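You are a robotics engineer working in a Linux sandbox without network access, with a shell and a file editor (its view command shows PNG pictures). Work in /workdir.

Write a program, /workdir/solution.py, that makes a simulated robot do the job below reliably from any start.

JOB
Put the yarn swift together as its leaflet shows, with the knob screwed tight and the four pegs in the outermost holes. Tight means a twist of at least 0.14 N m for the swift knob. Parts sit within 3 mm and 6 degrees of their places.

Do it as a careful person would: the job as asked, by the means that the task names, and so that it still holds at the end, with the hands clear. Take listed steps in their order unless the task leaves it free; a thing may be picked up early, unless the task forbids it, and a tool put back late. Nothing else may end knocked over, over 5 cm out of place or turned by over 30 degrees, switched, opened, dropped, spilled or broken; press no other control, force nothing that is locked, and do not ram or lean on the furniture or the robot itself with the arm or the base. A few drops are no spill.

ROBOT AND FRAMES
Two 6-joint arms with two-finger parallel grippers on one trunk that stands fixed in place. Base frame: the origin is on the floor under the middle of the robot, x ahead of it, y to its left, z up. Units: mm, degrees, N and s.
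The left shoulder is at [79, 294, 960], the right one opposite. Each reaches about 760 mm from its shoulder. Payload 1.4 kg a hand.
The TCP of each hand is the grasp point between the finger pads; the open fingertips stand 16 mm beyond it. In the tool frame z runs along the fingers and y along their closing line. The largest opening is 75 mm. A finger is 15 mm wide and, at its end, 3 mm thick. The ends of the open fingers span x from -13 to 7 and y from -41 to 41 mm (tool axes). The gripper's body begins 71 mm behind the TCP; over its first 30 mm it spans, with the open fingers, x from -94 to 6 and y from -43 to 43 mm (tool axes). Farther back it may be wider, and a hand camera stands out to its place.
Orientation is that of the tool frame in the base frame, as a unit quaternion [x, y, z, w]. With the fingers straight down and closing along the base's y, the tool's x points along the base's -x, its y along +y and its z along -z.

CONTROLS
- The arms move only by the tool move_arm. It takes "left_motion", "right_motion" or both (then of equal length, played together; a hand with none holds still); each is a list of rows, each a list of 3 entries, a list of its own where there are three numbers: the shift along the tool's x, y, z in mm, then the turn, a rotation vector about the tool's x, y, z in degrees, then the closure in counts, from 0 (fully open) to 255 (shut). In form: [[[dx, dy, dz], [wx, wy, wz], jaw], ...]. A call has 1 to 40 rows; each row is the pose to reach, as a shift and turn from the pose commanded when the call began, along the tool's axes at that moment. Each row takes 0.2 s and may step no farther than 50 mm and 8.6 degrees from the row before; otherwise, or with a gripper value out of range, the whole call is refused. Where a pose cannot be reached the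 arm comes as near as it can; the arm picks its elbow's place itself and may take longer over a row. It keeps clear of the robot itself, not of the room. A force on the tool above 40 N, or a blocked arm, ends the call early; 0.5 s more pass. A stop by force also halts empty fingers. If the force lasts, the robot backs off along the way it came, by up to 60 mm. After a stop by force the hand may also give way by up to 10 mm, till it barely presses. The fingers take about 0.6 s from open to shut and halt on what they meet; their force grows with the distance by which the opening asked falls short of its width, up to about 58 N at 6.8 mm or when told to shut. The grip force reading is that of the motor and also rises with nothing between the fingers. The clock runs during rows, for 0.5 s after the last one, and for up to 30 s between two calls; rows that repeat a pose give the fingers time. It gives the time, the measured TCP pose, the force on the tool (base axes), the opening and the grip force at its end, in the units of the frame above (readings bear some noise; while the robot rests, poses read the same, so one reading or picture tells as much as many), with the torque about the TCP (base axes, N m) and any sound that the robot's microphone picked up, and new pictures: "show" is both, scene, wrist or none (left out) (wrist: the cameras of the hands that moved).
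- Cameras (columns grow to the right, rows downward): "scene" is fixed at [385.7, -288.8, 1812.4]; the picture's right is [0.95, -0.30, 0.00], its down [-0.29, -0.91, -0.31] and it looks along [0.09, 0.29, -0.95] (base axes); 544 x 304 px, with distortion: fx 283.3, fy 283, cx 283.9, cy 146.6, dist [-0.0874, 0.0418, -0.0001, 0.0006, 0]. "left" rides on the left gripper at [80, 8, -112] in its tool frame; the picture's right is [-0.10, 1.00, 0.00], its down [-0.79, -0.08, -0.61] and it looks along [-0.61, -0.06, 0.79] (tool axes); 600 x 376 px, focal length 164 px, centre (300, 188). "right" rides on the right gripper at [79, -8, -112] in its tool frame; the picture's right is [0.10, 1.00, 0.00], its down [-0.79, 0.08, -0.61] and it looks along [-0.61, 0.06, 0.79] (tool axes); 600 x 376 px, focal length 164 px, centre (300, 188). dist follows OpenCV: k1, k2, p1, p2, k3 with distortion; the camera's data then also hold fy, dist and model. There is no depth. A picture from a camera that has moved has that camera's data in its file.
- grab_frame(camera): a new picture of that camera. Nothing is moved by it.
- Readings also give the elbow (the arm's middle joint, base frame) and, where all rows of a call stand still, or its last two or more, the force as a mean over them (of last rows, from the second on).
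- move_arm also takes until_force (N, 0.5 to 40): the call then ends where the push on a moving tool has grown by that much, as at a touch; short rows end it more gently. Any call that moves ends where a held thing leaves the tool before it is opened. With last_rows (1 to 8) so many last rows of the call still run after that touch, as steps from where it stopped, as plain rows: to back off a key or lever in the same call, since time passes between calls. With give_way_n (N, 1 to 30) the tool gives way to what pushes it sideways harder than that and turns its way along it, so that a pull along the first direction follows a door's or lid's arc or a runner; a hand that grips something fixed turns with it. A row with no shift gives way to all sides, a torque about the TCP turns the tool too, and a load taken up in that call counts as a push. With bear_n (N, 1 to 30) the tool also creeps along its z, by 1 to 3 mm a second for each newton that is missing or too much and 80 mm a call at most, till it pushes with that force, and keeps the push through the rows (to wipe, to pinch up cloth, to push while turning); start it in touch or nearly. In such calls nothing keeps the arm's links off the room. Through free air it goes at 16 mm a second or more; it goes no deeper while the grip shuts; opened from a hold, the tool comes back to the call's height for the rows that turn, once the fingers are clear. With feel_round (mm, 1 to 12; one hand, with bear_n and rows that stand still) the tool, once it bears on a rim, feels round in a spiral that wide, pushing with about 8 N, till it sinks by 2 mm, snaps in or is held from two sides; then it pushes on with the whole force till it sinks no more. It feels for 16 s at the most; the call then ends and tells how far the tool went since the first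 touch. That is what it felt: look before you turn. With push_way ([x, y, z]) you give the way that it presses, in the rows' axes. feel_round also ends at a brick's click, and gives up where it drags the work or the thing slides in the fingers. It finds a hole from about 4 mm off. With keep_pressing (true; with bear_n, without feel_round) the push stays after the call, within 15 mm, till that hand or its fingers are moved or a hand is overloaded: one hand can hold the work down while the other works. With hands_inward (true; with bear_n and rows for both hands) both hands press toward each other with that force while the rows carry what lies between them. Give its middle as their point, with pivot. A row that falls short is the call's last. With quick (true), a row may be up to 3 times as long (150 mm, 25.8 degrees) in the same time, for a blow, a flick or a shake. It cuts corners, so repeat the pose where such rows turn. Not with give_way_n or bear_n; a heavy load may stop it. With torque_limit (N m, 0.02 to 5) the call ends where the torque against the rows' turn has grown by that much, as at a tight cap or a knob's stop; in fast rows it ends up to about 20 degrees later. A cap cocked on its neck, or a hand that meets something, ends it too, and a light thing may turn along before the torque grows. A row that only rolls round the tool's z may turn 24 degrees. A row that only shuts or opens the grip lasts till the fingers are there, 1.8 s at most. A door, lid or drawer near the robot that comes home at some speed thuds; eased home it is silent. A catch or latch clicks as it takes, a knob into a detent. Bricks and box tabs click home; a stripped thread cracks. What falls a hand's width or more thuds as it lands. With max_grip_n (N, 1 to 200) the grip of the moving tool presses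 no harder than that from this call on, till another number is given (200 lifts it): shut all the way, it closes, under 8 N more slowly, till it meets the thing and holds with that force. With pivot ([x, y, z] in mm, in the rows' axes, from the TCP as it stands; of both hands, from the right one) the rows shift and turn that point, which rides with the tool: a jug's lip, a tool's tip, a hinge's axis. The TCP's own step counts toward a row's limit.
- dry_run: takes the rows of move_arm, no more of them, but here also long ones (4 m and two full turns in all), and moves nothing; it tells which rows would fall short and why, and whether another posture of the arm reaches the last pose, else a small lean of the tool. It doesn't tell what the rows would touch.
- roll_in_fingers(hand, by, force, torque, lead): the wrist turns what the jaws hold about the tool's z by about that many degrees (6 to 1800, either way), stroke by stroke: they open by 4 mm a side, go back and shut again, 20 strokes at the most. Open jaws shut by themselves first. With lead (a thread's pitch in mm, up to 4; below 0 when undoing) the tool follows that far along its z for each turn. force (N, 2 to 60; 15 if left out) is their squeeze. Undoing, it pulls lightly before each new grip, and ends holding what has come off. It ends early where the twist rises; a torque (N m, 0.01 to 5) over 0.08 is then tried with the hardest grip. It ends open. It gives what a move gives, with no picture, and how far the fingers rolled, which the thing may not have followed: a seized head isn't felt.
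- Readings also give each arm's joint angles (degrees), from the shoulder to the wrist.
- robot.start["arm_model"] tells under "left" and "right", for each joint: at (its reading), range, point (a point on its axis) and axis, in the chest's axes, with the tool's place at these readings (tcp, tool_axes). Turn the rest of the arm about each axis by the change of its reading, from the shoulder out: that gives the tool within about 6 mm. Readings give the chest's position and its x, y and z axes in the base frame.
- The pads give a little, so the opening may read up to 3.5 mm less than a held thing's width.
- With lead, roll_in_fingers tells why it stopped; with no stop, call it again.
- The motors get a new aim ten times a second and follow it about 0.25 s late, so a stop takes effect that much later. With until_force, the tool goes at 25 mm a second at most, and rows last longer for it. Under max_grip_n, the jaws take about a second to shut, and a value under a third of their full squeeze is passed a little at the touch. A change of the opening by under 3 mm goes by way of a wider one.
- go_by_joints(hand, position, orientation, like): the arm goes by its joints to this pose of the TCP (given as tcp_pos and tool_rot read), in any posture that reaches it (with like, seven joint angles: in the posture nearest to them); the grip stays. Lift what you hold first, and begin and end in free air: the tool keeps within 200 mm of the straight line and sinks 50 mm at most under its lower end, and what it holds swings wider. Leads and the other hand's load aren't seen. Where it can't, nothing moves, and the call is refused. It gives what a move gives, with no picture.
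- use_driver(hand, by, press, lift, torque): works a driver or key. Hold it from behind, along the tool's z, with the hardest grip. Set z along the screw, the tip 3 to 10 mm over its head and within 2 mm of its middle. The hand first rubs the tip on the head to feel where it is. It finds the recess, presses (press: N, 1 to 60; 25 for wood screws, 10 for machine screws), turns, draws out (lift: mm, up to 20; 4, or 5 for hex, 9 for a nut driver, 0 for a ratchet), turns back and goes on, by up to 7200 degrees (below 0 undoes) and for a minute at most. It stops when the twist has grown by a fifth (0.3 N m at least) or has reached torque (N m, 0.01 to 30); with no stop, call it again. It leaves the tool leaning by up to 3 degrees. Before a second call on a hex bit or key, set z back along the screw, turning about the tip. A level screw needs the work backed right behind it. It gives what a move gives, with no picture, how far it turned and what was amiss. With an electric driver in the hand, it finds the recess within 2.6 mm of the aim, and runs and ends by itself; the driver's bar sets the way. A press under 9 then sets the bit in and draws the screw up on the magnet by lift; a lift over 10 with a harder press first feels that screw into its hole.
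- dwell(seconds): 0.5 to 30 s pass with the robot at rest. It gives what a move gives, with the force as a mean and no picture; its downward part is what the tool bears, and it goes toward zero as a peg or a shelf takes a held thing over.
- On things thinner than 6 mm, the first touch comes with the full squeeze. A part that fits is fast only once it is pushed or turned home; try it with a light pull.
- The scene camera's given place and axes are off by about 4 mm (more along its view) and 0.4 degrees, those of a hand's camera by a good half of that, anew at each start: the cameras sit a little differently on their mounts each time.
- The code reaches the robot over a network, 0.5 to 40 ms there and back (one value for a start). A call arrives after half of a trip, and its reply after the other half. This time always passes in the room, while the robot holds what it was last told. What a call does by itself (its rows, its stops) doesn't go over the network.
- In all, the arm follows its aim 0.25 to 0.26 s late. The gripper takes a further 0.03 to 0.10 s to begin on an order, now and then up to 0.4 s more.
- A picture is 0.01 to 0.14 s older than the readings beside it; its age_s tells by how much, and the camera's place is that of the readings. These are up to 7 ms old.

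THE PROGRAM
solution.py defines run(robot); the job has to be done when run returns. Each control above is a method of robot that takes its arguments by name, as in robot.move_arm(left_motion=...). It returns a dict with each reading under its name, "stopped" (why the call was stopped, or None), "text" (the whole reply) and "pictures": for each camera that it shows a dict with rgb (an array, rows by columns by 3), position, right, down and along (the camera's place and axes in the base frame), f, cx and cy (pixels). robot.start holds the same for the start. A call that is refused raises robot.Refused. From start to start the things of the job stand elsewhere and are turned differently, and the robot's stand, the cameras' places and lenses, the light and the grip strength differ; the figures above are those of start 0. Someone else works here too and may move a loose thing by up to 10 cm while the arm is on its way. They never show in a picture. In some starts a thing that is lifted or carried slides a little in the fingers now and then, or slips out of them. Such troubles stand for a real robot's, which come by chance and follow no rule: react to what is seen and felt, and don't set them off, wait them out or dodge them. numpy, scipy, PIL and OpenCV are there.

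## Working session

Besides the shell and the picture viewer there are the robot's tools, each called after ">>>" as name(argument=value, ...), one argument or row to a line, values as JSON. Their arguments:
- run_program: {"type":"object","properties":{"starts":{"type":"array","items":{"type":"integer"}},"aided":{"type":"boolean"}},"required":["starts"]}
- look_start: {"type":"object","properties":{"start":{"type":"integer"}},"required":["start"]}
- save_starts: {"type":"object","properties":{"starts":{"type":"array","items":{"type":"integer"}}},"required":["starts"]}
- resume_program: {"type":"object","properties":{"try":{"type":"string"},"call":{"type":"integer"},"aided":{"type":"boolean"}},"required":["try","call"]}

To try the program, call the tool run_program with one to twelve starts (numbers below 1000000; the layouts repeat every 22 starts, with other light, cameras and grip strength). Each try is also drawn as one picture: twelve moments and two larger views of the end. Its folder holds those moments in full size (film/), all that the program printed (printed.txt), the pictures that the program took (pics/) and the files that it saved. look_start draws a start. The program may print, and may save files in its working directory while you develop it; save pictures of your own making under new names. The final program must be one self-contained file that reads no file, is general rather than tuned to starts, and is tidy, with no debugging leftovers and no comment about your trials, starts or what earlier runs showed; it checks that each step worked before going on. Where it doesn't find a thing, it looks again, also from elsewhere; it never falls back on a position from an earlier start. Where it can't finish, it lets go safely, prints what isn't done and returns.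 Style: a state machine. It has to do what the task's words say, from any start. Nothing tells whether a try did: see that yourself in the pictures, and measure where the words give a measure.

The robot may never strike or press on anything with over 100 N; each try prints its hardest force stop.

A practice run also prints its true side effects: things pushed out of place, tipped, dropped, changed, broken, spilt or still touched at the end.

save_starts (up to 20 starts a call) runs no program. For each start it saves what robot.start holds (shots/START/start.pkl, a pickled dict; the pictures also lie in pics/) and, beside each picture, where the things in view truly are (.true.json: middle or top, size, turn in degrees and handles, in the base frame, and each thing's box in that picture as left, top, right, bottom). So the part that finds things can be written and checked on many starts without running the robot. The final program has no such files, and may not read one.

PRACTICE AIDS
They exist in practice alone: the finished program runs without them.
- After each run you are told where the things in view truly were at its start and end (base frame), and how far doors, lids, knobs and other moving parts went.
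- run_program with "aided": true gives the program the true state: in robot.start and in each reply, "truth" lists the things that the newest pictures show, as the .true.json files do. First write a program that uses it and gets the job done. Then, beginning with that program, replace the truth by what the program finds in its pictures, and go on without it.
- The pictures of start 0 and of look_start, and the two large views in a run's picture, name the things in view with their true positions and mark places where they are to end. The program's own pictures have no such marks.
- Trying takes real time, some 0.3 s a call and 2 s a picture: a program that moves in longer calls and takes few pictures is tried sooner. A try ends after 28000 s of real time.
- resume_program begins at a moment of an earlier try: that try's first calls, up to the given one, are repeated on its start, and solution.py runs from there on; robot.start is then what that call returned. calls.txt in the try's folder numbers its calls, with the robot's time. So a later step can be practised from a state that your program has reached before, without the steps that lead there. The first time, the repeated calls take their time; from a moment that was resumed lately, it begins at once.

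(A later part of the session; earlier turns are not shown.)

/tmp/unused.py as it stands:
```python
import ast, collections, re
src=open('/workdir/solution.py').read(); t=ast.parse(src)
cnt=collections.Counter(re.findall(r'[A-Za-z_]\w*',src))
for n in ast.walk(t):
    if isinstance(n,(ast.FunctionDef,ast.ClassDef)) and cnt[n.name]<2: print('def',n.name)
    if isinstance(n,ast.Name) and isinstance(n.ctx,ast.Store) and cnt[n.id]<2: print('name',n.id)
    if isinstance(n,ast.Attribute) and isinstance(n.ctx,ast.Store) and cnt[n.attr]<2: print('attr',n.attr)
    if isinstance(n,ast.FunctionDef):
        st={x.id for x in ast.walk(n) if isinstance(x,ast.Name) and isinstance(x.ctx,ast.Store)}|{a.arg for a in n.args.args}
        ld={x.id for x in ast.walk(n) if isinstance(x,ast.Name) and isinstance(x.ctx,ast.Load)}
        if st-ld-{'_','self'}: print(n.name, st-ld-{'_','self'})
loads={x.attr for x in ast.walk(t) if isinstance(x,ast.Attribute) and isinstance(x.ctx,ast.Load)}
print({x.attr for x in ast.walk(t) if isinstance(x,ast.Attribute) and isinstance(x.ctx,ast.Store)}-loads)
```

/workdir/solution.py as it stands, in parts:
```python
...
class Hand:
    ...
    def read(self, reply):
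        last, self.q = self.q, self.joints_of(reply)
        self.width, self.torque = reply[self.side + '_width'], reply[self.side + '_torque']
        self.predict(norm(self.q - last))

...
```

```bash
cd /workdir && cat src/30_vision.py; cat dev/mk; cat dev/rp.py; ls runs/055_start77/*.pkl runs/050_start76/*.pkl runs/050_start74/*.pkl | tr '\n' ' '
```

```text
# --------------------------------------------------------------------------------------- vision

TINTS = np.array([[1 / 3, 1 / 3, 1 / 3], [1, 0, -1], [-.5, 1, -.5]], np.float32).T
SCATTER = np.vstack([np.zeros(6), np.random.default_rng(0).normal(size=(1500, 6))])


def tints(rgb):
    """Log brightness and two log colour ratios; their differences don't depend on the light."""
    return np.log(np.maximum(rgb, 0) + 6) @ TINTS


def sample(image, uv):
    return cv2.remap(image, uv.astype(np.float32), None, cv2.INTER_CUBIC, borderMode=cv2.BORDER_REPLICATE)


def select(edges, which):
    return {key: value[which] for key, value in edges.items()}


class View:
    """One picture, taken from the pose of a node."""

    def __init__(self, picture, node):
        self.node, self.f, self.centre = node, picture['f'], np.array([picture['cx'] - .5, picture['cy'] - .5])
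        rgb = picture['rgb']
        if picture.get('dist') is not None:
            lens, plain = (np.array([[self.f, 0, self.centre[0]], [0, f, self.centre[1]], [0, 0, 1]])
                           for f in (picture.get('fy', self.f), self.f))
            rgb = cv2.undistort(rgb, lens, np.array(picture['dist'], float), None, plain)
        self.rgb = rgb.astype(np.float32)
        self.soft = cv2.GaussianBlur(self.rgb, (0, 0), .7)
        self.slopes, self.hidden = {}, np.ones(rgb.shape[:2], np.uint8)
        self.hidden[3:-3, 3:-3] = 0

    def project(self, points):
        seen = apply(inv(self.node.world()), points)
        return seen[..., :2] / np.maximum(seen[..., 2:], 1.) * self.f + self.centre, seen

    def pixels(self, uv):
        rows, columns = self.hidden.shape
        return (uv[..., 1] + .5).clip(0, rows - 1).astype(int), (uv[..., 0] + .5).clip(0, columns - 1).astype(int)

    def shows(self, uv, hulls=()):
        """Whether these pixels are neither left out nor behind one of the hulls."""
        hidden = self.hidden.copy()
        for points in hulls:
            self.hide(points, hidden)
        return hidden[self.pixels(uv)] == 0

    def hide(self, points, mask=None):
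        """Leave out what lies behind the convex hull of these points."""
        uv, seen = self.project(points)
        if (seen[:, 2] > 1).any():
            hull = cv2.convexHull(np.round(uv[seen[:, 2] > 1].clip(-9000, 9000)).astype(np.int32))
            cv2.polylines(cv2.fillConvexPoly(self.hidden if mask is None else mask, hull, 1), [hull], True, 1, 3)

    def cast(self, things, uv):
        """For each pixel: how far the nearest thing is, its material and whether that faces up."""
        camera = self.node.world()
        rays = unit(np.c_[(uv - self.centre) / self.f, np.ones(len(uv))] @ camera[:3, :3].T)
        depth, material, top = np.full(len(uv), np.inf), np.zeros(len(uv), int), np.ones(len(uv), bool)
        for thing in things:
            into = inv(thing.world())
            d, m, t = thing.shape.cast(apply(into, camera[:3, 3]), rays @ into[:3, :3].T)
            hit = d < depth
            depth[hit], material[hit], top[hit] = d[hit], m[hit], t[hit]
        return depth, material, top

    def facing(self, points, tangents):
        """Pixels of edge points, the normals there and the length that each stands for."""
        uv, seen = self.project(points)
        along = (self.project(points + tangents * .01)[0] - uv) * 100
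        return uv, unit(along[:, ::-1] * (-1, 1)), norm(along, axis=1) * (seen[:, 2] > 25)

    def edges(self, things, of=None):
        """The edges that the picture should show, with the change of tint expected across each."""
        eye, parts = self.node.world()[:3, 3], []
        for index, thing in enumerate(things):
            if of is None or thing in of:
                T = thing.world()
                points, tangents = thing.shape.outline(apply(inv(T), eye))
                parts.append((apply(T, points), tangents @ T[:3, :3].T, np.full(len(points), index)))
        points, tangents, owner = (np.concatenate(column) for column in zip(*parts))
        uv, normal, span = self.facing(points, tangents)
        e = dict(point=points, uv=uv, normal=normal, owner=owner, weight=np.minimum(span / 4, 1))
        e = select(e, (span > 0) & self.shows(uv))
        e = select(e, self.cast(things, e['uv'])[0] > norm(e['point'] - eye, axis=1) - 1.)
        beside = e['uv'] + np.multiply.outer([-.8, .8, -2.2, 2.2], e['normal'])
        material, top = (a.reshape(4, -1) for a in self.cast(things, beside.reshape(-1, 2))[1:])
        tint = np.log(COLOURS[material] * np.where(top | (material == HOLE), 1, .75)[..., None]) @ TINTS
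        e['expect'] = (tint[1] - tint[0]) * ~np.isin(material[:2], (UNKNOWN, STEEL)).any(0)[:, None]
        alone = ((material[:2] == material[2:]) & (top[:2] == top[2:])).all(0)
        e['weight'] *= np.where(alone, 1, .25) * np.where(material[0] != material[1], 1, .25 * (top[0] != top[1]))
        return select(e, e['weight'] > 0)

    def measure(self, e, reach):
        """Offsets and scores of the three likeliest edges within reach of each expected one."""
        steps = np.arange(-reach - 2, reach + 2.01, .5)
        uv = e['uv'][:, None] + steps[:, None] * e['normal'][:, None]
        along = e['normal'][:, None, ::-1] * (-1, 1)
        profile = sum(sample(self.soft, uv + k * along) for k in (-1, 0, 1)) / 3
        slope = norm(profile[:, 2:] - profile[:, :-2], axis=2)
        before, here, after = slope[:, 2:-4], slope[:, 3:-3], slope[:, 4:-2]
        tint = tints(profile)
        change = tint[:, 8:] - tint[:, :-8]
        size, wanted = norm(change, axis=2), norm(e['expect'], axis=1)[:, None]
        alike = np.einsum('nsk,nk->ns', unit(change), unit(e['expect']))
        score = np.where(wanted > 0, np.clip(2 * alike - .6, 0, 1) * np.minimum(size / np.maximum(.6 * wanted, .15), 1),
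                         np.minimum(2 * size, .6))
        score *= (here >= before) * (here > after) * np.clip((here - 2) / 6, 0, 1)
        score *= self.shows(uv[:, 2:-6]) * self.shows(uv[:, 6:-2])
        score *= np.sqrt(here / (cv2.dilate(here, np.ones((1, 11))) + 1e-6))
        offset = steps[4:-4] + np.clip(.25 * (before - after) / np.minimum(before - 2 * here + after, -1e-6), -.5, .5)
        best = np.argsort(-score, axis=1)[:, :3]
        return np.take_along_axis(offset, best, 1), np.take_along_axis(score, best, 1)

    def agreement(self, e, points, blur):
        """How much of the edges e the picture bears out at each of several sets of points."""
        if blur not in self.slopes:
            tint = cv2.GaussianBlur(tints(self.rgb), (0, 0), blur)
            self.slopes[blur] = np.dstack([cv2.Sobel(tint, -1, 1, 0), cv2.Sobel(tint, -1, 0, 1)]) * blur * .47
            self.slopes[blur][self.hidden > 0] = 0
        probe = unit(e['expect']) / np.maximum(norm(e['expect'], axis=1), .3)[:, None]
        probe = np.hstack([probe * e['normal'][:, :1], probe * e['normal'][:, 1:]])
        found = np.einsum('knc,nc->kn', self.slopes[blur][self.pixels(self.project(points)[0])], probe)
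        return np.tanh(found) @ e['weight']


def align(views, things, node):
    """Search the node's uncertainty coarsely for the pose that suits the pictures best."""
    carries_camera = node in views[0].node.lineage()
    moved = [thing for thing in things if (node in thing.lineage()) != carries_camera]
    spread, unspread = root(node.cov), np.linalg.pinv(node.cov, 1e-9)
    for scale, blur in ((1.3, 3.), (.5, 2.), (.2, 1.3)):
        edges = [view.edges(things, moved) for view in views]
        edges = [select(e, e['weight'] * norm(e['expect'], axis=1) > .05) for e in edges]
        count = sum(len(e['uv']) for e in edges)
        if count < 6:
            return
        edges = [select(e, slice(None, None, 1 + count // 300)) for e in edges]
        fixes = node.fix + scale * SCATTER @ spread.T
        now = node.world()
        motions = now @ inv(twist(node.fix)) @ twist(fixes) @ inv(now)
        score = sum(view.agreement(e, apply(inv(motions) if carries_camera else motions, e['point']), blur)
                    for view, e in zip(views, edges) if len(e['uv'])) / sum(e['weight'].sum() for e in edges)
        node.fix = fixes[np.argmax(score - .003 * ((fixes @ unspread) * fixes).sum(1))]


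class Fit:
    """The corrections of all uncertain nodes, or only of some, that lay the things' edges on those seen."""

    def __init__(self, views, things, reaches=(5, 3, 2), *only):
        self.views, self.things, self.only = views, things, only or None
        lineages = (item.lineage() for item in things + [view.node for view in views])
        self.nodes = [node for node in only or dict.fromkeys(itertools.chain(*lineages)) if node.cov.any()]
        self.roots = [root(node.cov) for node in self.nodes]
        self.x = np.concatenate([np.linalg.pinv(r, 1e-5) @ node.fix for r, node in zip(self.roots, self.nodes)])
        self.information = np.eye(len(self.x))
        self.seen, self.matched = np.zeros((2, len(things)))
        for reach in reaches:
            self.improve(reach)
        for node in self.nodes:
            node.fix = np.zeros(6)

    def rates(self, view, e):
        """How far each edge moves across itself in the picture, for each unknown."""
        seen = view.project(e['point'])[1]
        pull = np.c_[e['normal'], -(e['normal'] * seen[:, :2]).sum(1) / seen[:, 2]] * view.f / seen[:, 2:]
        pull = pull @ view.node.world()[:3, :3].T
        columns = []
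        for node, spread in zip(self.nodes, self.roots):
            T, rides = node.world(), np.array([node in thing.lineage() for thing in self.things], float)
            sign = rides[e['owner']] - (node in view.node.lineage())
            moment = np.radians(np.cross(e['point'] - T[:3, 3], pull))
            columns.append(np.c_[pull @ T[:3, :3], moment @ T[:3, :3]] @ spread * sign[:, None])
        return np.hstack(columns)

    def improve(self, reach):
        """One round of robust least squares on the edges found within `reach` pixels."""
        found = [(view, view.edges(self.things, self.only)) for view in self.views]
        found = [(self.rates(view, e), *view.measure(e, reach), e['weight'], e['owner'])
                 for view, e in found if len(e['uv'])]
        if not found:
            return
        rates, offsets, scores, weight, owner = (np.concatenate(column) for column in zip(*found))
        step, rows = np.zeros(len(self.x)), np.arange(len(rates))
        for width in np.geomspace(reach * .8, max(.5, reach * .2), 7):
            trust = scores / (1 + ((offsets - (rates @ step)[:, None]) / width) ** 2) ** 2
            chosen = rows, trust.argmax(1)
            gain = trust[chosen] * weight / max(width, .7) ** 2
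            self.information = rates.T @ (rates * gain[:, None]) + np.eye(len(step))
            step = np.linalg.solve(self.information, rates.T @ (gain * offsets[chosen]) - self.x)
        self.x += step
        for node, spread, x in zip(self.nodes, self.roots, self.x.reshape(-1, 6)):
            node.fix = spread @ x
        good = (abs(offsets[chosen] - rates @ step) < 1) & (scores[chosen] > .25)
        self.seen, self.matched = (np.bincount(owner, w, len(self.things)) for w in (weight, weight * good))

    def shown(self, *things):
        """How much edge of these things the pictures should show, in pieces of four pixels."""
        return sum(self.seen[self.things.index(thing)] for thing in things)

    def match(self, *things):
        """The share of that edge which was found."""
        return sum(self.matched[self.things.index(thing)] for thing in things) / (self.shown(*things) + 1e-6)

    def corrected(self, node):
        i = self.nodes.index(node)
        return node.T @ twist(self.roots[i] @ self.x[6 * i:6 * i + 6])

    def keep(self):
        """Take the corrections over, with the uncertainty that is left."""
        cov = inv(self.information)
        for i, (node, spread) in enumerate(zip(self.nodes, self.roots)):
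            node.T = self.corrected(node)
            node.cov = spread @ cov[6 * i:6 * i + 6, 6 * i:6 * i + 6] @ spread.T


#!/bin/bash
cd /workdir; cat src/*.py "$@" > solution.py
"usage: rp.py RUN [extra.py]  : replays solution.py on the recorded replies"
import sys, glob, os
d=sorted(glob.glob(f'/workdir/runs/{sys.argv[1]}*'),key=len)[0]
os.makedirs('/tmp/rp/x_start'+d.split('start')[-1],exist_ok=True); os.chdir('/tmp/rp/x_start'+d.split('start')[-1])
_src=d+'/solution.py' if os.environ.get('OLD') else '/workdir/solution.py'
exec(compile(open(_src).read(),_src,'exec'))
_n=int(os.environ.get('FROM',0)); _R=Replay(d+'/replies.pkl',_n); _R.spent={}
if _n: RESUME={start_number(): os.path.basename(d)+f'/state_{_n}.pkl'}
def _init(self,robot,n=0): pass
Rec.__new__=lambda cls,*a: _R if cls is Rec else object.__new__(cls)
Replay.__init__=_init
for f in sys.argv[2:]: exec(open('/workdir/'+f).read())
run(_R)
runs/050_start74/replies.pkl runs/050_start74/state_105.pkl runs/050_start74/state_126.pkl runs/050_start74/state_13.pkl runs/050_start74/state_137.pkl runs/050_start74/state_140.pkl runs/050_start74/state_152.pkl runs/050_start74/state_21.pkl runs/050_start74/state_24.pkl runs/050_start74/state_36.pkl runs/050_start74/state_44.pkl runs/050_start74/state_46.pkl runs/050_start74/state_58.pkl runs/050_start74/state_66.pkl runs/050_start74/state_94.pkl runs/050_start76/replies.pkl runs/050_start76/state_104.pkl runs/050_start76/state_12.pkl runs/050_start76/state_131.pkl runs/050_start76/state_141.pkl runs/050_start76/state_144.pkl runs/050_start76/state_156.pkl runs/050_start76/state_167.pkl runs/050_start76/state_169.pkl runs/050_start76/state_181.pkl runs/050_start76/state_191.pkl runs/050_start76/state_20.pkl runs/050_start76/state_215.pkl runs/050_start76/state_23.pkl runs/050_start76/state_246.pkl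 runs/050_start76/state_249.pkl runs/050_start76/state_261.pkl runs/050_start76/state_269.pkl runs/050_start76/state_337.pkl runs/050_start76/state_340.pkl runs/050_start76/state_348.pkl runs/050_start76/state_35.pkl runs/050_start76/state_395.pkl runs/050_start76/state_398.pkl runs/050_start76/state_408.pkl runs/050_start76/state_43.pkl runs/050_start76/state_459.pkl runs/050_start76/state_462.pkl runs/050_start76/state_470.pkl runs/050_start76/state_520.pkl runs/050_start76/state_523.pkl runs/050_start76/state_531.pkl runs/050_start76/state_73.pkl runs/050_start76/state_81.pkl runs/050_start76/state_84.pkl runs/050_start76/state_96.pkl runs/055_start77/replies.pkl runs/055_start77/state_131.pkl runs/055_start77/state_157.pkl runs/055_start77/state_176.pkl runs/055_start77/state_200.pkl runs/055_start77/state_261.pkl runs/055_start77/state_318.pkl 
```

```bash
cd /workdir && grep -v " hover \| sink \|let_down" runs/050_start76/log.txt | cut -c1-190 | head -120; echo; grep -v " hover \| sink \|let_down" runs/050_start74/log.txt | cut -c1-190 | sed -n 1,90p
```

```text
== 0 t0 begin survey
   3   find lower True [594. -50. 749.] y-90 t0
   3   find upper True [ 655. -110.  749.] y-90 t0
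   5 l overlook  0.95 [423. 236. 969.] F[-4.  2. -2.] w75.1
   7 l overlook  0.92 [436. 135. 945.] F[ 3. -0.  0.] w75.1
  10 r overlook  0.92 [ 423. -348.  972.] F[-4.  0. -2.] w75.1
  12 r overlook  0.92 [ 436. -247.  946.] F[4. 0. 1.] w75.1
  12   find lower True [593. -50. 749.] y-90 t0
  12   find upper True [ 654. -109.  749.] y-90 t0
  12   find rack True [477. 175. 749.] y-90 t0
  12   find base True [ 428. -350.  749.] y-90 t0
  12   find foot True [478. -79. 749.] y-45 t0
  12   find spacer True [ 563. -309.  749.] y0 t0
  12   find knob True [ 537. -418.  749.] y0 t0
  12   find washer True [ 353. -177.  740.] y-0 t0
board [ 5. -3.] 0.1 
== 12 t23.9 fetch foot
  12   planned foot r c 0.9 off -37 z19 pitch 20 roll  0 seat 0
  14 r pick      0.99 [ 429. -311.  815.] F[-0.  0.  2.] w52.0 foot 0.99/93 [ 427.6 -349.9  759. ] y-89.9 t0.0
  16 r pick      0.96 [ 427. -314.  794.] F[-0. -0.  1.] w52.0 foot 1.00/93 [ 427.5 -349.9  759. ] y-89.9 t0.0
  18 r pick      0.96 [ 428. -314.  769.] F[0. 1. 1.] w52.0 foot 1.00/83 [ 427.5 -350.   759. ] y-89.9 t0.0
  20 r pick      0.95 [ 427. -314.  768.] F[0. 1. 2.] w35.5 foot 0.92/61 [ 427.4 -349.9  759. ] y-89.9 t0.0
== 20 t50.0 insert foot
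  21 DROP foot from 124 at [ 428. -350.  774.]
!! 23 foot/insert: injected drop ['thread', 'approach', 'travel']
== 23 t55.4 recover foot
  28 r overlook  0.84 [ 418. -344.  968.] F[-4. -0. -0.] w75.1
  30 r overlook  0.88 [ 437. -248.  948.] F[3. 1. 0.] w75.1
  32 r overlook  0.93 [ 418. -345.  968.] F[-3.  0. -1.] w75.1
  34 r overlook  0.93 [ 437. -246.  946.] F[ 3. -0.  0.] w75.1
  35   find foot True [ 427. -351.  749.] y-90 t0
== 35 t73.3 fetch foot
  35   planned foot r c 0.9 off -37 z19 pitch 20 roll  0 seat 0
  37 r pick      0.98 [ 427. -315.  815.] F[0. 1. 1.] w52.0 foot 0.99/94 [ 426.7 -350.6  759. ] y-89.8 t0.0
  39 r pick      0.96 [ 426. -315.  793.] F[ 0. -0.  2.] w52.0 foot 1.00/93 [ 426.6 -350.4  759. ] y-89.8 t0.0
  41 r pick      0.97 [ 426. -314.  769.] F[ 0. -1.  2.] w52.0 foot 0.94/83 [ 426.6 -350.4  759. ] y-89.8 t0.0
  43 r pick      0.96 [ 426. -313.  769.] F[-0. -1.  3.] w35.5 foot 0.93/62 [ 426.3 -350.4  759. ] y-89.8 t0.0
== 43 t88.8 insert foot
== 71 t129.1 verify foot
  72 r verify    0.84 [ 454. -104.  770.] F[-0. -0.  2.] w47.5 foot 0.82/64 [478.8 -78.6 758.7] y44.7 t0.5
== 73 t130.8 fetch spacer
  73   planned spacer r c 0.2 off  -3 z19 pitch 24 roll  0 seat 5
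  75 r pick      0.69 [ 560. -310.  817.] F[1. 0. 1.] w51.5 spacer 0.99/41 [ 562.5 -308.8  760. ] y-0.0 t0.0
  77 r pick      0.76 [ 560. -310.  795.] F[-1.  0.  2.] w51.5 spacer 0.99/42 [ 562.5 -308.9  760. ] y-0.0 t0.0
  79 r pick      0.79 [ 558. -310.  768.] F[-0.  0.  2.] w51.5 spacer 0.96/42 [ 562.6 -308.9  760. ] y-0.0 t0.0
  81 r pick      0.79 [ 558. -309.  768.] F[-0.  0.  2.] w34.0 spacer 0.91/25 [ 563.  -308.9  760. ] y-0.0 t0.0
== 81 t142.8 insert spacer
  82 DROP spacer from 111 at [ 562. -309.  772.]
!! 84 spacer/insert: injected drop ['thread', 'approach', 'travel']
== 84 t147.8 recover spacer
  89 r overlook  0.93 [ 417. -345.  969.] F[3. 0. 1.] w75.1
  91 r overlook  0.92 [ 436. -247.  948.] F[3. 0. 1.] w75.1
  93 r overlook  0.91 [ 418. -347.  968.] F[-0.  1.  0.] w75.1
  95 r overlook  0.92 [ 437. -246.  946.] F[3. 0. 0.] w75.1
  96   find spacer True [ 562. -309.  749.] y-0 t0
== 96 t162.3 fetch spacer
  96   planned spacer r c 0.2 off  -3 z19 pitch 24 roll  0 seat 5
  98 r pick      0.67 [ 557. -310.  817.] F[-6.  1.  0.] w52.0 spacer 1.00/40 [ 562.1 -309.2  760. ] y-0.0 t0.0
 100 r pick      0.72 [ 559. -309.  796.] F[-1. -0.  1.] w52.0 spacer 1.00/41 [ 562.1 -309.3  760. ] y0.0 t0.0
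 102 r pick      0.79 [ 559. -310.  769.] F[0. 0. 2.] w52.0 spacer 0.96/42 [ 562.1 -309.4  760. ] y-0.0 t0.0
 104 r pick      0.78 [ 559. -309.  769.] F[-3.  0.  2.] w34.0 spacer 0.85/26 [ 562.5 -308.6  760. ] y-0.0 t0.0
== 104 t173.9 insert spacer
== 129 t208.3 verify spacer
 130 r verify    0.85 [475. -81. 789.] F[-0. -0.  0.] w48.1 spacer 0.86/34 [478.4 -78.8 780.1] y29.8 t0.2
== 131 t210.2 fetch lower
 131   planned lower r c 2.6 off  25 z20 pitch 40 roll -3 seat14
 133 r pick      0.86 [592. -74. 815.] F[3. 1. 1.] w45.7 lower 0.96/78 [592.4 -49.7 758. ] y-90.0 t0.0
 135 r pick      0.78 [592. -74. 793.] F[0. 0. 2.] w45.7 lower 0.90/85 [592.5 -49.9 758. ] y-90.0 t0.0
 137 r pick      0.77 [593. -75. 771.] F[-0.  1.  2.] w45.7 lower 0.90/78 [592.5 -49.9 758. ] y-89.9 t0.0
 139 r pick      0.76 [592. -75. 770.] F[1. 0. 1.] w45.7 lower 0.89/78 [592.4 -49.9 758. ] y-90.0 t0.0
 141 r pick      0.72 [592. -76. 767.] F[3. 1. 3.] w29.9 lower 0.85/64 [592.2 -49.6 758. ] y-90.1 t0.0
== 141 t224.8 insert lower
 142 DROP lower from 114 at [591. -52. 767.]
!! 144 lower/insert: injected drop ['thread', 'approach', 'travel']
== 144 t230.4 recover lower
 149 r overlook  0.90 [ 416. -346.  970.] F[3. 1. 0.] w74.7
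 151 r overlook  0.89 [ 438. -247.  947.] F[2. 0. 1.] w74.7
 153 r overlook  0.89 [ 418. -346.  969.] F[-0. -0. -0.] w74.7
 155 r overlook  0.87 [ 438. -246.  946.] F[3. 0. 2.] w74.7
 156   find lower True [589. -52. 749.] y-90 t0
== 156 t247.3 fetch lower
 156   planned lower r c 2.3 off  25 z20 pitch 40 roll -3 seat14
 158 r pick      0.86 [591. -76. 815.] F[-5. -1. -1.] w45.7 lower 0.94/77 [588.9 -52.1 758. ] y-90.1 t0.0
 160 r pick      0.76 [587. -76. 793.] F[1. 1. 1.] w45.7 lower 0.83/85 [589.  -51.5 758. ] y-90.1 t0.0
 162 r pick      0.72 [587. -76. 771.] F[-0.  0.  1.] w45.7 lower 0.79/78 [588.9 -51.5 758. ] y-90.1 t0.0
 164 r pick      0.70 [589. -77. 767.] F[-8. -2.  2.] w45.7 lower 0.83/72 [588.9 -51.3 758. ] y-90.1 t0.0
 167 r pick      0.72 [588. -77. 769.] F[5. 1. 0.] w29.7 lower 0.85/63 [588.5 -52.4 758. ] y-90.1 t0.0
== 167 t263.1 insert lower
!! 169 lower/insert: the right arm stopped: stopped in row 8 (right hand): the held thing left the tool; the commanded pose is now the measured one ['thread', 'approach', 'travel']
== 169 t267.3 recover lower
 174 r overlook  0.90 [ 416. -347.  970.] F[ 1.  0. -0.] w74.7
 176 r overlook  0.89 [ 437. -245.  948.] F[3. 1. 1.] w74.7
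 178 r overlook  0.90 [ 418. -346.  968.] F[-4.  1. -2.] w74.7
 180 r overlook  0.87 [ 437. -245.  946.] F[5. 0. 2.] w74.7
 181   find lower True [589. -56. 749.] y-90 t0
== 181 t284.2 fetch lower
 181   planned lower r c 2.3 off  25 z20 pitch 40 roll -3 seat14
 183 r pick      0.86 [591. -80. 817.] F[-5. -1.  1.] w45.7 lower 0.93/77 [588.4 -56.3 758. ] y-90.2 t0.0
 185 r pick      0.74 [588. -82. 792.] F[0. 0. 2.] w45.7 lower 0.81/85 [588.4 -55.9 758. ] y-90.3 t0.0
 187 r pick      0.71 [586. -82. 767.] F[2. 0. 0.] w45.7 lower 0.79/74 [588.4 -55.9 758. ] y-90.3 t0.0
 189 r pick      0.70 [586. -82. 767.] F[-4. -0.  1.] w45.7 lower 0.77/75 [588.4 -55.9 758. ] y-90.3 t0.0
 191 r pick      0.71 [587. -81. 767.] F[-3. -1. -0.] w29.7 lower 0.81/64 [587.4 -56.3 758. ] y-90.3 t0.0
== 191 t299.0 insert lower
 208   wiggle [ 5.5 -3.4 20.8] F[-0.7 -0.1 -1.2]
== 213 t332.7 verify lower
 214 r verify    0.81 [475. -98. 812.] F[-0.  0.  1.] w41.8 lower 0.74/71 [476.1 -79.4 800.6] y-104.9 t0.1
== 215 t334.2 fetch upper
 215   planned upper r c 9.3 off  39 z25 pitch 38 roll-15 seat 1
== 215 t334.2 bring_in_reach upper
 215   planned NONE
 215   planned NONE
 218 r pull      0.89 [ 678. -111.  811.] F[0. 0. 2.] w0.0 upper 0.95/71 [ 653.1 -109.6  758. ] y-89.9 t0.0
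 220 r pull      0.72 [ 677. -112.  789.] F[-0.  1.  2.] w0.0 upper 0.70/85 [ 653.1 -109.6  758. ] y-89.9 t0.0
 222 r pull      0.77 [ 677. -111.  769.] F[-0. -1.  1.] w0.0 upper 0.67/76 [ 653.2 -109.4  758. ] y-89.9 t0.0
 224 r pull      0.76 [ 676. -112.  765.] F[1. 0. 0.] w0.0 upper 0.63/72 [ 653.3 -109.4  758. ] y-89.9 t0.0
 226 r pull      0.96 [ 660. -112.  767.] F[8. 1. 1.] w0.0 upper 0.94/73 [ 638.5 -109.5  758. ] y-91.1 t0.0
 228 r pull      0.87 [ 643. -112.  768.] F[4. 1. 2.] w0.0 upper 0.93/73 [ 622.9 -108.6  758. ] y-91.4 t0.0
 230 r pull      0.88 [ 623. -111.  770.] F[5. 0. 1.] w0.0 upper 0.94/74 [ 604.5 -107.8  758. ] y-91.3 t0.0
 232 r pull      0.86 [ 604. -111.  772.] F[6. 1. 2.] w0.0 upper 0.95/75 [ 587.6 -107.5  758. ] y-91.7 t0.0
 234 r pull      0.82 [ 599. -109.  788.] F[-1. -1. -1.] w0.0 upper 0.95/86 [ 587.  -107.7  758. ] y-91.7 t0.0

== 0 t0 begin survey
   4   find lower True [589.  96. 749.] y-90 t0
   4   find upper True [656.  36. 749.] y-90 t0
   6 l overlook  0.92 [414. 331. 970.] F[-3.  0. -2.] w75.0
   8 l overlook  0.85 [432. 237. 947.] F[ 4. -0.  1.] w75.0
  11 r overlook  0.91 [ 414. -254.  971.] F[-3. -1. -1.] w75.0
  13 r overlook  0.89 [ 432. -145.  946.] F[3. 1. 2.] w75.0
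  13   find lower True [589.  96. 749.] y-90 t0
  13   find upper True [650.  36. 749.] y-90 t0
  13   find rack True [474. 321. 749.] y-90 t0
  13   find base True [ 446. -274.  749.] y-66 t0
  13   find foot True [474.  66. 749.] y-45 t0
  13   find spacer True [ 532. -100.  749.] y-0 t0
  13   find knob True [ 580. -160.  749.] y0 t0
  13   find washer True [ 559. -300.  749.] y0 t0
board [ 1. -8.] -0.0 
== 13 t24.2 fetch foot
  13   planned foot r c 1.0 off -38 z19 pitch 30 roll  0 seat 0
  15 r pick      0.94 [ 430. -237.  814.] F[-2. -1.  1.] w51.9 foot 1.00/91 [ 445.2 -274.   759. ] y-66.0 t0.0
  17 r pick      0.94 [ 430. -240.  794.] F[-0. -1.  2.] w51.9 foot 1.00/88 [ 445.1 -273.9  759. ] y-66.0 t0.0
  19 r pick      0.92 [ 430. -240.  768.] F[ 0. -0.  2.] w51.9 foot 0.99/76 [ 445. -274.  759.] y-66.0 t0.0
  21 r pick      0.90 [ 430. -240.  768.] F[-1. -0.  2.] w35.6 foot 0.95/62 [ 445.1 -273.8  759. ] y-66.0 t0.0
== 21 t49.2 insert foot
  22 DROP foot from 124 at [ 445. -274.  774.]
!! 24 foot/insert: injected drop ['thread', 'approach', 'travel']
== 24 t54.3 recover foot
  29 r overlook  0.91 [ 413. -244.  970.] F[-1. -1. -0.] w74.6
  31 r overlook  0.84 [ 432. -144.  946.] F[3. 1. 2.] w74.6
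  33 r overlook  0.89 [ 412. -245.  969.] F[-4. -0. -2.] w74.6
  35 r overlook  0.89 [ 433. -144.  947.] F[2. 0. 0.] w74.6
  36   find foot True [ 445. -275.  749.] y-66 t0
== 36 t72.2 fetch foot
  36   planned foot r c 1.0 off -37 z19 pitch 20 roll  0 seat 0
  38 r pick      0.96 [ 431. -240.  815.] F[-1.  0. -0.] w51.7 foot 0.99/94 [ 444.8 -273.8  759. ] y-66.1 t0.0
  40 r pick      0.94 [ 430. -241.  794.] F[-1.  1.  1.] w51.7 foot 1.00/94 [ 444.6 -273.6  759. ] y-66.1 t0.0
  42 r pick      0.95 [ 431. -240.  768.] F[-1.  1.  0.] w51.7 foot 1.00/81 [ 444.5 -273.6  759. ] y-66.1 t0.0
  44 r pick      0.90 [ 430. -241.  768.] F[ 1. -0.  4.] w35.6 foot 0.94/59 [ 444.4 -273.4  759. ] y-66.1 t0.0
== 44 t87.2 insert foot
!! 46 foot/insert: the right arm stopped: stopped in row 1 (right hand): the held thing left the tool; the commanded pose is now the measured one ['thread', 'approach', 'travel']
== 46 t89.5 recover foot
  51 r overlook  0.79 [ 412. -244.  968.] F[-3. -0. -1.] w74.9
  53 r overlook  0.81 [ 433. -145.  947.] F[ 1.  0. -0.] w74.9
  55 r overlook  0.91 [ 412. -244.  970.] F[-4. -0. -0.] w74.9
  57 r overlook  0.90 [ 433. -145.  946.] F[3. 1. 0.] w74.9
  58   find foot True [ 441. -272.  749.] y-67 t0
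== 58 t107.2 fetch foot
  58   planned foot r c 1.9 off -39 z19 pitch 40 roll  0 seat 0
  60 r pick      0.95 [ 426. -234.  814.] F[1. 0. 1.] w51.9 foot 1.00/84 [ 440.7 -272.9  759. ] y-67.3 t0.0
  62 r pick      0.91 [ 426. -236.  794.] F[-0.  0.  1.] w51.9 foot 1.00/77 [ 440.7 -273.   759. ] y-67.3 t0.0
  64 r pick      0.86 [ 426. -237.  768.] F[0. 1. 1.] w51.9 foot 0.92/59 [ 440.7 -273.   759. ] y-67.3 t0.0
  66 r pick      0.86 [ 426. -237.  768.] F[-1.  0.  2.] w35.4 foot 0.94/49 [ 441.1 -272.9  759. ] y-67.2 t0.0
== 66 t121.5 insert foot
  88   wiggle [-9.4 -0.8  7.7] F[ 4.1  2.  -0.8]
== 92 t164.3 verify foot
  93 r verify    0.81 [447.  41. 770.] F[-0.  0.  2.] w47.5 foot 0.62/50 [473.1  65.5 758.9] y43.7 t0.4
== 94 t166.4 fetch spacer
  94   planned spacer r c 0.5 off  -4 z19 pitch 30 roll  0 seat 4
  96 r pick      0.88 [ 527. -103.  816.] F[-3. -1.  0.] w51.4 spacer 0.99/39 [ 531.9 -100.5  760. ] y-0.0 t0.0
  98 r pick      0.88 [ 527. -104.  793.] F[-1. -1.  0.] w51.4 spacer 0.97/40 [ 532.  -100.5  760. ] y-0.0 t0.0
 100 r pick      0.82 [ 531. -102.  771.] F[ 1. -1.  2.] w51.4 spacer 0.94/42 [ 532.  -100.5  760. ] y0.0 t0.0
 102 r pick      0.81 [ 528. -103.  766.] F[-1. -1.  1.] w51.4 spacer 0.94/41 [ 532.  -100.5  760. ] y0.0 t0.0
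 105 r pick      0.81 [ 527. -104.  767.] F[-1. -1. -1.] w34.9 spacer 0.95/24 [ 532.3 -100.5  760. ] y0.0 t0.0
== 105 t177.9 insert spacer
== 124 t205.8 verify spacer
 125 r verify    0.87 [468.  64. 787.] F[1. 0. 2.] w47.7 spacer 0.72/29 [475.6  62.3 779.9] y14.5 t0.3
== 126 t208.3 fetch lower
 126   planned lower l c 2.8 off  16 z22 pitch 30 roll  6 seat15
 129 l pick      0.84 [588.  78. 812.] F[-6.  2.  0.] w46.1 lower 0.97/92 [588.1  95.7 758. ] y-90.1 t0.0
 131 l pick      0.84 [586.  77. 793.] F[-1.  1.  2.] w46.1 lower 0.96/89 [588.1  95.7 758. ] y-90.1 t0.0
 133 l pick      0.81 [585.  78. 769.] F[-1.  1.  0.] w46.1 lower 0.97/80 [588.1  95.7 758. ] y-90.1 t0.0
 135 l pick      0.82 [586.  79. 769.] F[-9.  2.  1.] w46.1 lower 0.97/80 [588.2  95.7 758. ] y-90.1 t0.0
 137 l pick      0.74 [587.  79. 770.] F[-3.  0. -0.] w29.5 lower 0.81/59 [587.3  94.8 758. ] y-90.1 t0.0
== 137 t229.8 insert lower
 138 DROP lower from 114 at [587.  97. 771.]
!! 140 lower/insert: injected drop ['thread', 'approach', 'travel']
== 140 t235.3 recover lower
 145 l overlook  0.79 [412. 336. 969.] F[ 1. -0. -0.] w74.9
 147 l overlook  0.63 [432. 237. 948.] F[4. 0. 0.] w74.9
 149 l overlook  0.90 [413. 334. 967.] F[-4. -0. -2.] w74.9
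 151 l overlook  0.83 [433. 236. 947.] F[3. 1. 0.] w74.9
 152   find lower True [618. 101. 749.] y-90 t0
== 152 t252.2 fetch lower
 152   planned NONE
== 152 t252.2 bring_in_reach lower
 152   pull False
!! 152 lower/bring_in_reach: no hand can take the lower to its place []
== 152 t252.2 recover lower
== 152 t252.2 fetch lower
 152   planned NONE
== 152 t252.2 bring_in_reach lower
```

```bash
cd /workdir && grep -v " hover \| sink \|let_down" runs/050_start76/log.txt | cut -c1-170 | sed -n 121,160p; cat dev/xdrop.py; grep -l "held thing left" runs/*/log.txt | while read f; do echo $f; grep -A14 "held thing left" $f | grep "held thing left\|find" | cut -c1-110; done
```

```text
 234   pull True
== 234 t364.0 fetch upper
 234   planned upper r c 2.5 off -29 z20 pitch 40 roll -3 seat 1
 237 r pick      0.84 [588. -79. 816.] F[-6. -1.  1.] w46.1 upper 0.93/80 [ 586.8 -107.7  758. ] y-91.8 t0.0
 239 r pick      0.81 [587. -79. 794.] F[0. 0. 1.] w46.1 upper 0.93/76 [ 586.8 -107.7  758. ] y-91.8 t0.0
 241 r pick      0.74 [589. -80. 772.] F[0. 0. 1.] w46.1 upper 0.90/67 [ 586.8 -107.7  758. ] y-91.8 t0.0
 243 r pick      0.78 [587. -80. 767.] F[ 1. -0.  1.] w46.1 upper 0.93/61 [ 586.9 -107.6  758. ] y-91.8 t0.0
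 246 r pick      0.76 [588. -80. 767.] F[-3. -2.  1.] w29.9 upper 0.91/51 [ 586.8 -106.7  758. ] y-91.8 t0.0
== 246 t384.6 insert upper
 247 DROP upper from 111 at [ 586. -107.  769.]
!! 249 upper/insert: injected drop ['thread', 'approach', 'travel']
== 249 t390.9 recover upper
 254 r overlook  0.82 [ 417. -346.  970.] F[ 4. -0.  1.] w75.1
 256 r overlook  0.69 [ 437. -246.  947.] F[ 0. -1.  0.] w75.1
 258 r overlook  0.93 [ 417. -346.  969.] F[-4.  1. -2.] w75.1
 260 r overlook  0.93 [ 437. -246.  947.] F[ 3. -1.  0.] w75.1
 261   find upper True [ 631. -110.  749.] y-91 t0
== 261 t407.3 fetch upper
 261   planned upper r c 5.0 off  39 z23 pitch 39 roll -9 seat 1
 263 r pick      0.81 [ 632. -149.  815.] F[0. 0. 1.] w46.1 upper 0.87/94 [ 630.6 -111.   758. ] y-91.5 t0.0
 265 r pick      0.81 [ 628. -149.  793.] F[-0.  0.  1.] w46.1 upper 0.86/88 [ 630.6 -110.8  758. ] y-91.4 t0.0
 267 r pick      0.77 [ 627. -150.  771.] F[-1. -0.  1.] w46.1 upper 0.85/76 [ 630.6 -111.   758. ] y-91.4 t0.0
 269 r pick      0.74 [ 627. -150.  772.] F[-6. -0.  2.] w29.7 upper 0.82/65 [ 629.  -109.   759.2] y-91.4 t0.5
== 269 t420.6 insert upper
 289   wiggle [-0.8 -0.4  9. ] F[-1.8 -1.2  0.9]
 292   wiggle [-0.2 -0.1  8.9] F[-2.9 -2.5  0.6]
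 303   wiggle [0.3 1.5 9.6] F[-1.7 -2.1 -1.2]
 306   wiggle [0.1 0.9 8.6] F[-2.9 -2.   2.4]
 318   wiggle [-1.3  0.7  8.8] F[-2.7 -3.   0.5]
 321   wiggle [-1.   0.7  8.8] F[-3.2 -1.6  2.4]
 332   wiggle [ 1.5  0.4 10.1] F[-0.9 -1.7 -1.9]
 335   wiggle [-0.6  0.2  8.9] F[-2.8 -0.1  2.2]
!! 337 upper/insert: the upper does not go down the bolt ['thread']
== 337 t535.0 recover upper
== 338 t536.9 verify upper
 339 r verify    0.91 [427. -68. 817.] F[-2. -1.  1.] w41.8 upper 0.80/61 [463.  -78.7 808.5] y168.1 t0.1
!! 340 upper/verify: the upper does not sit right []
== 340 t539.7 recover upper
== 340 t539.7 fetch upper
 340   planned upper r c 1.6 off  37 z21 pitch 20 roll -3 seat 1
# deliberate drops at the top of the first lift, to practise the recovery
DROPPED = set()
def _drop_kinds():
    s = start_number()
    return {'foot', 'lower', 'upper'} | ({'washer'} if s % 3 == 0 else {'spacer'} if s % 3 == 1 else set())
_send1 = Hand.send
def _send2(self, commands, jaws, **k):
    fr = sys._getframe(2)
    if self.load and fr.f_code.co_name == 'travel' and self.load.kind in _drop_kinds() - DROPPED:
        DROPPED.add(self.load.kind)
        z = self.kinematics.forward(np.array(commands))[:, 2, 3] - self.origin[2, 3]
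        i = int(np.argmax(z > min(95, z.max() - 4))) + 2
        w = jaw_for(self.width + 12)
        log(f'{self.robot.n:4d} DROP {self.load.kind} from {z[:i][-1]:.0f} at', self.load.world()[:3, 3].round(0))
        try: _send(self, list(commands[:i + 1]), ([255] * (i - 1) + [w] * 2)[:len(commands[:i + 1])])
        except Stopped: pass
        self.grip(0); self.adrift = True
        raise Stopped('injected drop')
    _send(self, commands, jaws, **k); self.robot.tt = self.robot.last['t']
    fr = sys._getframe(1)
    while fr.f_code.co_name in ('follow', 'trace', 'line', 'grip', 'rise'): fr = fr.f_back
    snd = [l for l in self.robot.last['text'].split('\n') if not l.startswith(('left', 'right', 'chest', 't:')) and l.strip()]
    if snd: log(f'{self.robot.n:4d}   {fr.f_code.co_name} TEXT', str(snd)[:200])
    if fr.f_code.co_name == 'tighten' and 'push' not in k and self.width < 40: log(f'{self.robot.n:4d}   twist {self.torque[2]} F{self.force}')
Hand.send = _send2
runs/044_start18/log.txt
!! 23 foot/insert: the right arm stopped: stopped in row 10 (right hand): the held thing left the tool; the co
  35   find foot True [ 435. -166.  749.] y-30 t0
runs/044_start7/log.txt
!! 43 foot/insert: the right arm stopped: stopped in row 8 (right hand): the held thing left the tool; the com
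  55   find foot True [ 468. -376.  748.] y68 t4
runs/045_start18/log.txt
!! 119 upper/insert: the left arm stopped: stopped in row 9 (left hand): the held thing left the tool; the com
 131   find upper True [636.  53. 749.] y-88 t0
runs/045_start7/log.txt
!! 23 foot/insert: the right arm stopped: stopped in row 10 (right hand): the held thing left the tool; the co
  35   find foot True [ 463. -382.  748.] y69 t4
!! 47 foot/insert: the right arm stopped: stopped in row 9 (right hand): the held thing left the tool; the com
  59   find foot True [ 459. -397.  748.] y67 t3
runs/048_start5/log.txt
!! 22 foot/insert: the right arm stopped: stopped in row 10 (right hand): the held thing left the tool; the co
  34   find foot True [ 477. -382.  748.] y-78 t4
runs/049_start63/log.txt
!! 88 lower/insert: the right arm stopped: stopped in row 12 (right hand): the held thing left the tool; the c
 100   find lower True [593. -53. 749.] y-89 t0
runs/050_start74/log.txt
!! 46 foot/insert: the right arm stopped: stopped in row 1 (right hand): the held thing left the tool; the com
  58   find foot True [ 441. -272.  749.] y-67 t0
runs/050_start76/log.txt
!! 169 lower/insert: the right arm stopped: stopped in row 8 (right hand): the held thing left the tool; the c
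 181   find lower True [589. -56. 749.] y-90 t0
runs/056_start88/log.txt
!! 146 upper/insert: the left arm stopped: stopped in row 12 (left hand): the held thing left the tool; the co
 159   find upper True [608. -11. 749.] y-91 t0
```

```bash
cd /workdir && dev/mk && python /tmp/unused.py; awk 'length>120{print FILENAME": "FNR}' solution.py; grep -n "open(\|pickle\|imwrite\|truth\|print(\|TODO\|os\.\|sys\." solution.py; grep -n -i "start [0-9]\|trial\|earlier\|debug\|seed" solution.py; python -m pyflakes solution.py 2>&1 | head; python -c "import ast;ast.parse(open('/workdir/solution.py').read())"; wc -l solution.py; cp solution.py /tmp/solution_057.py; cp -r src /tmp/src_057
```

```text
edges {'things', 'of'}
set()
1780:            print(f'Not done: {", ".join(self.left_to_do())}; {self.trouble}.')
python3.13: No module named pyflakes
2008 solution.py
```

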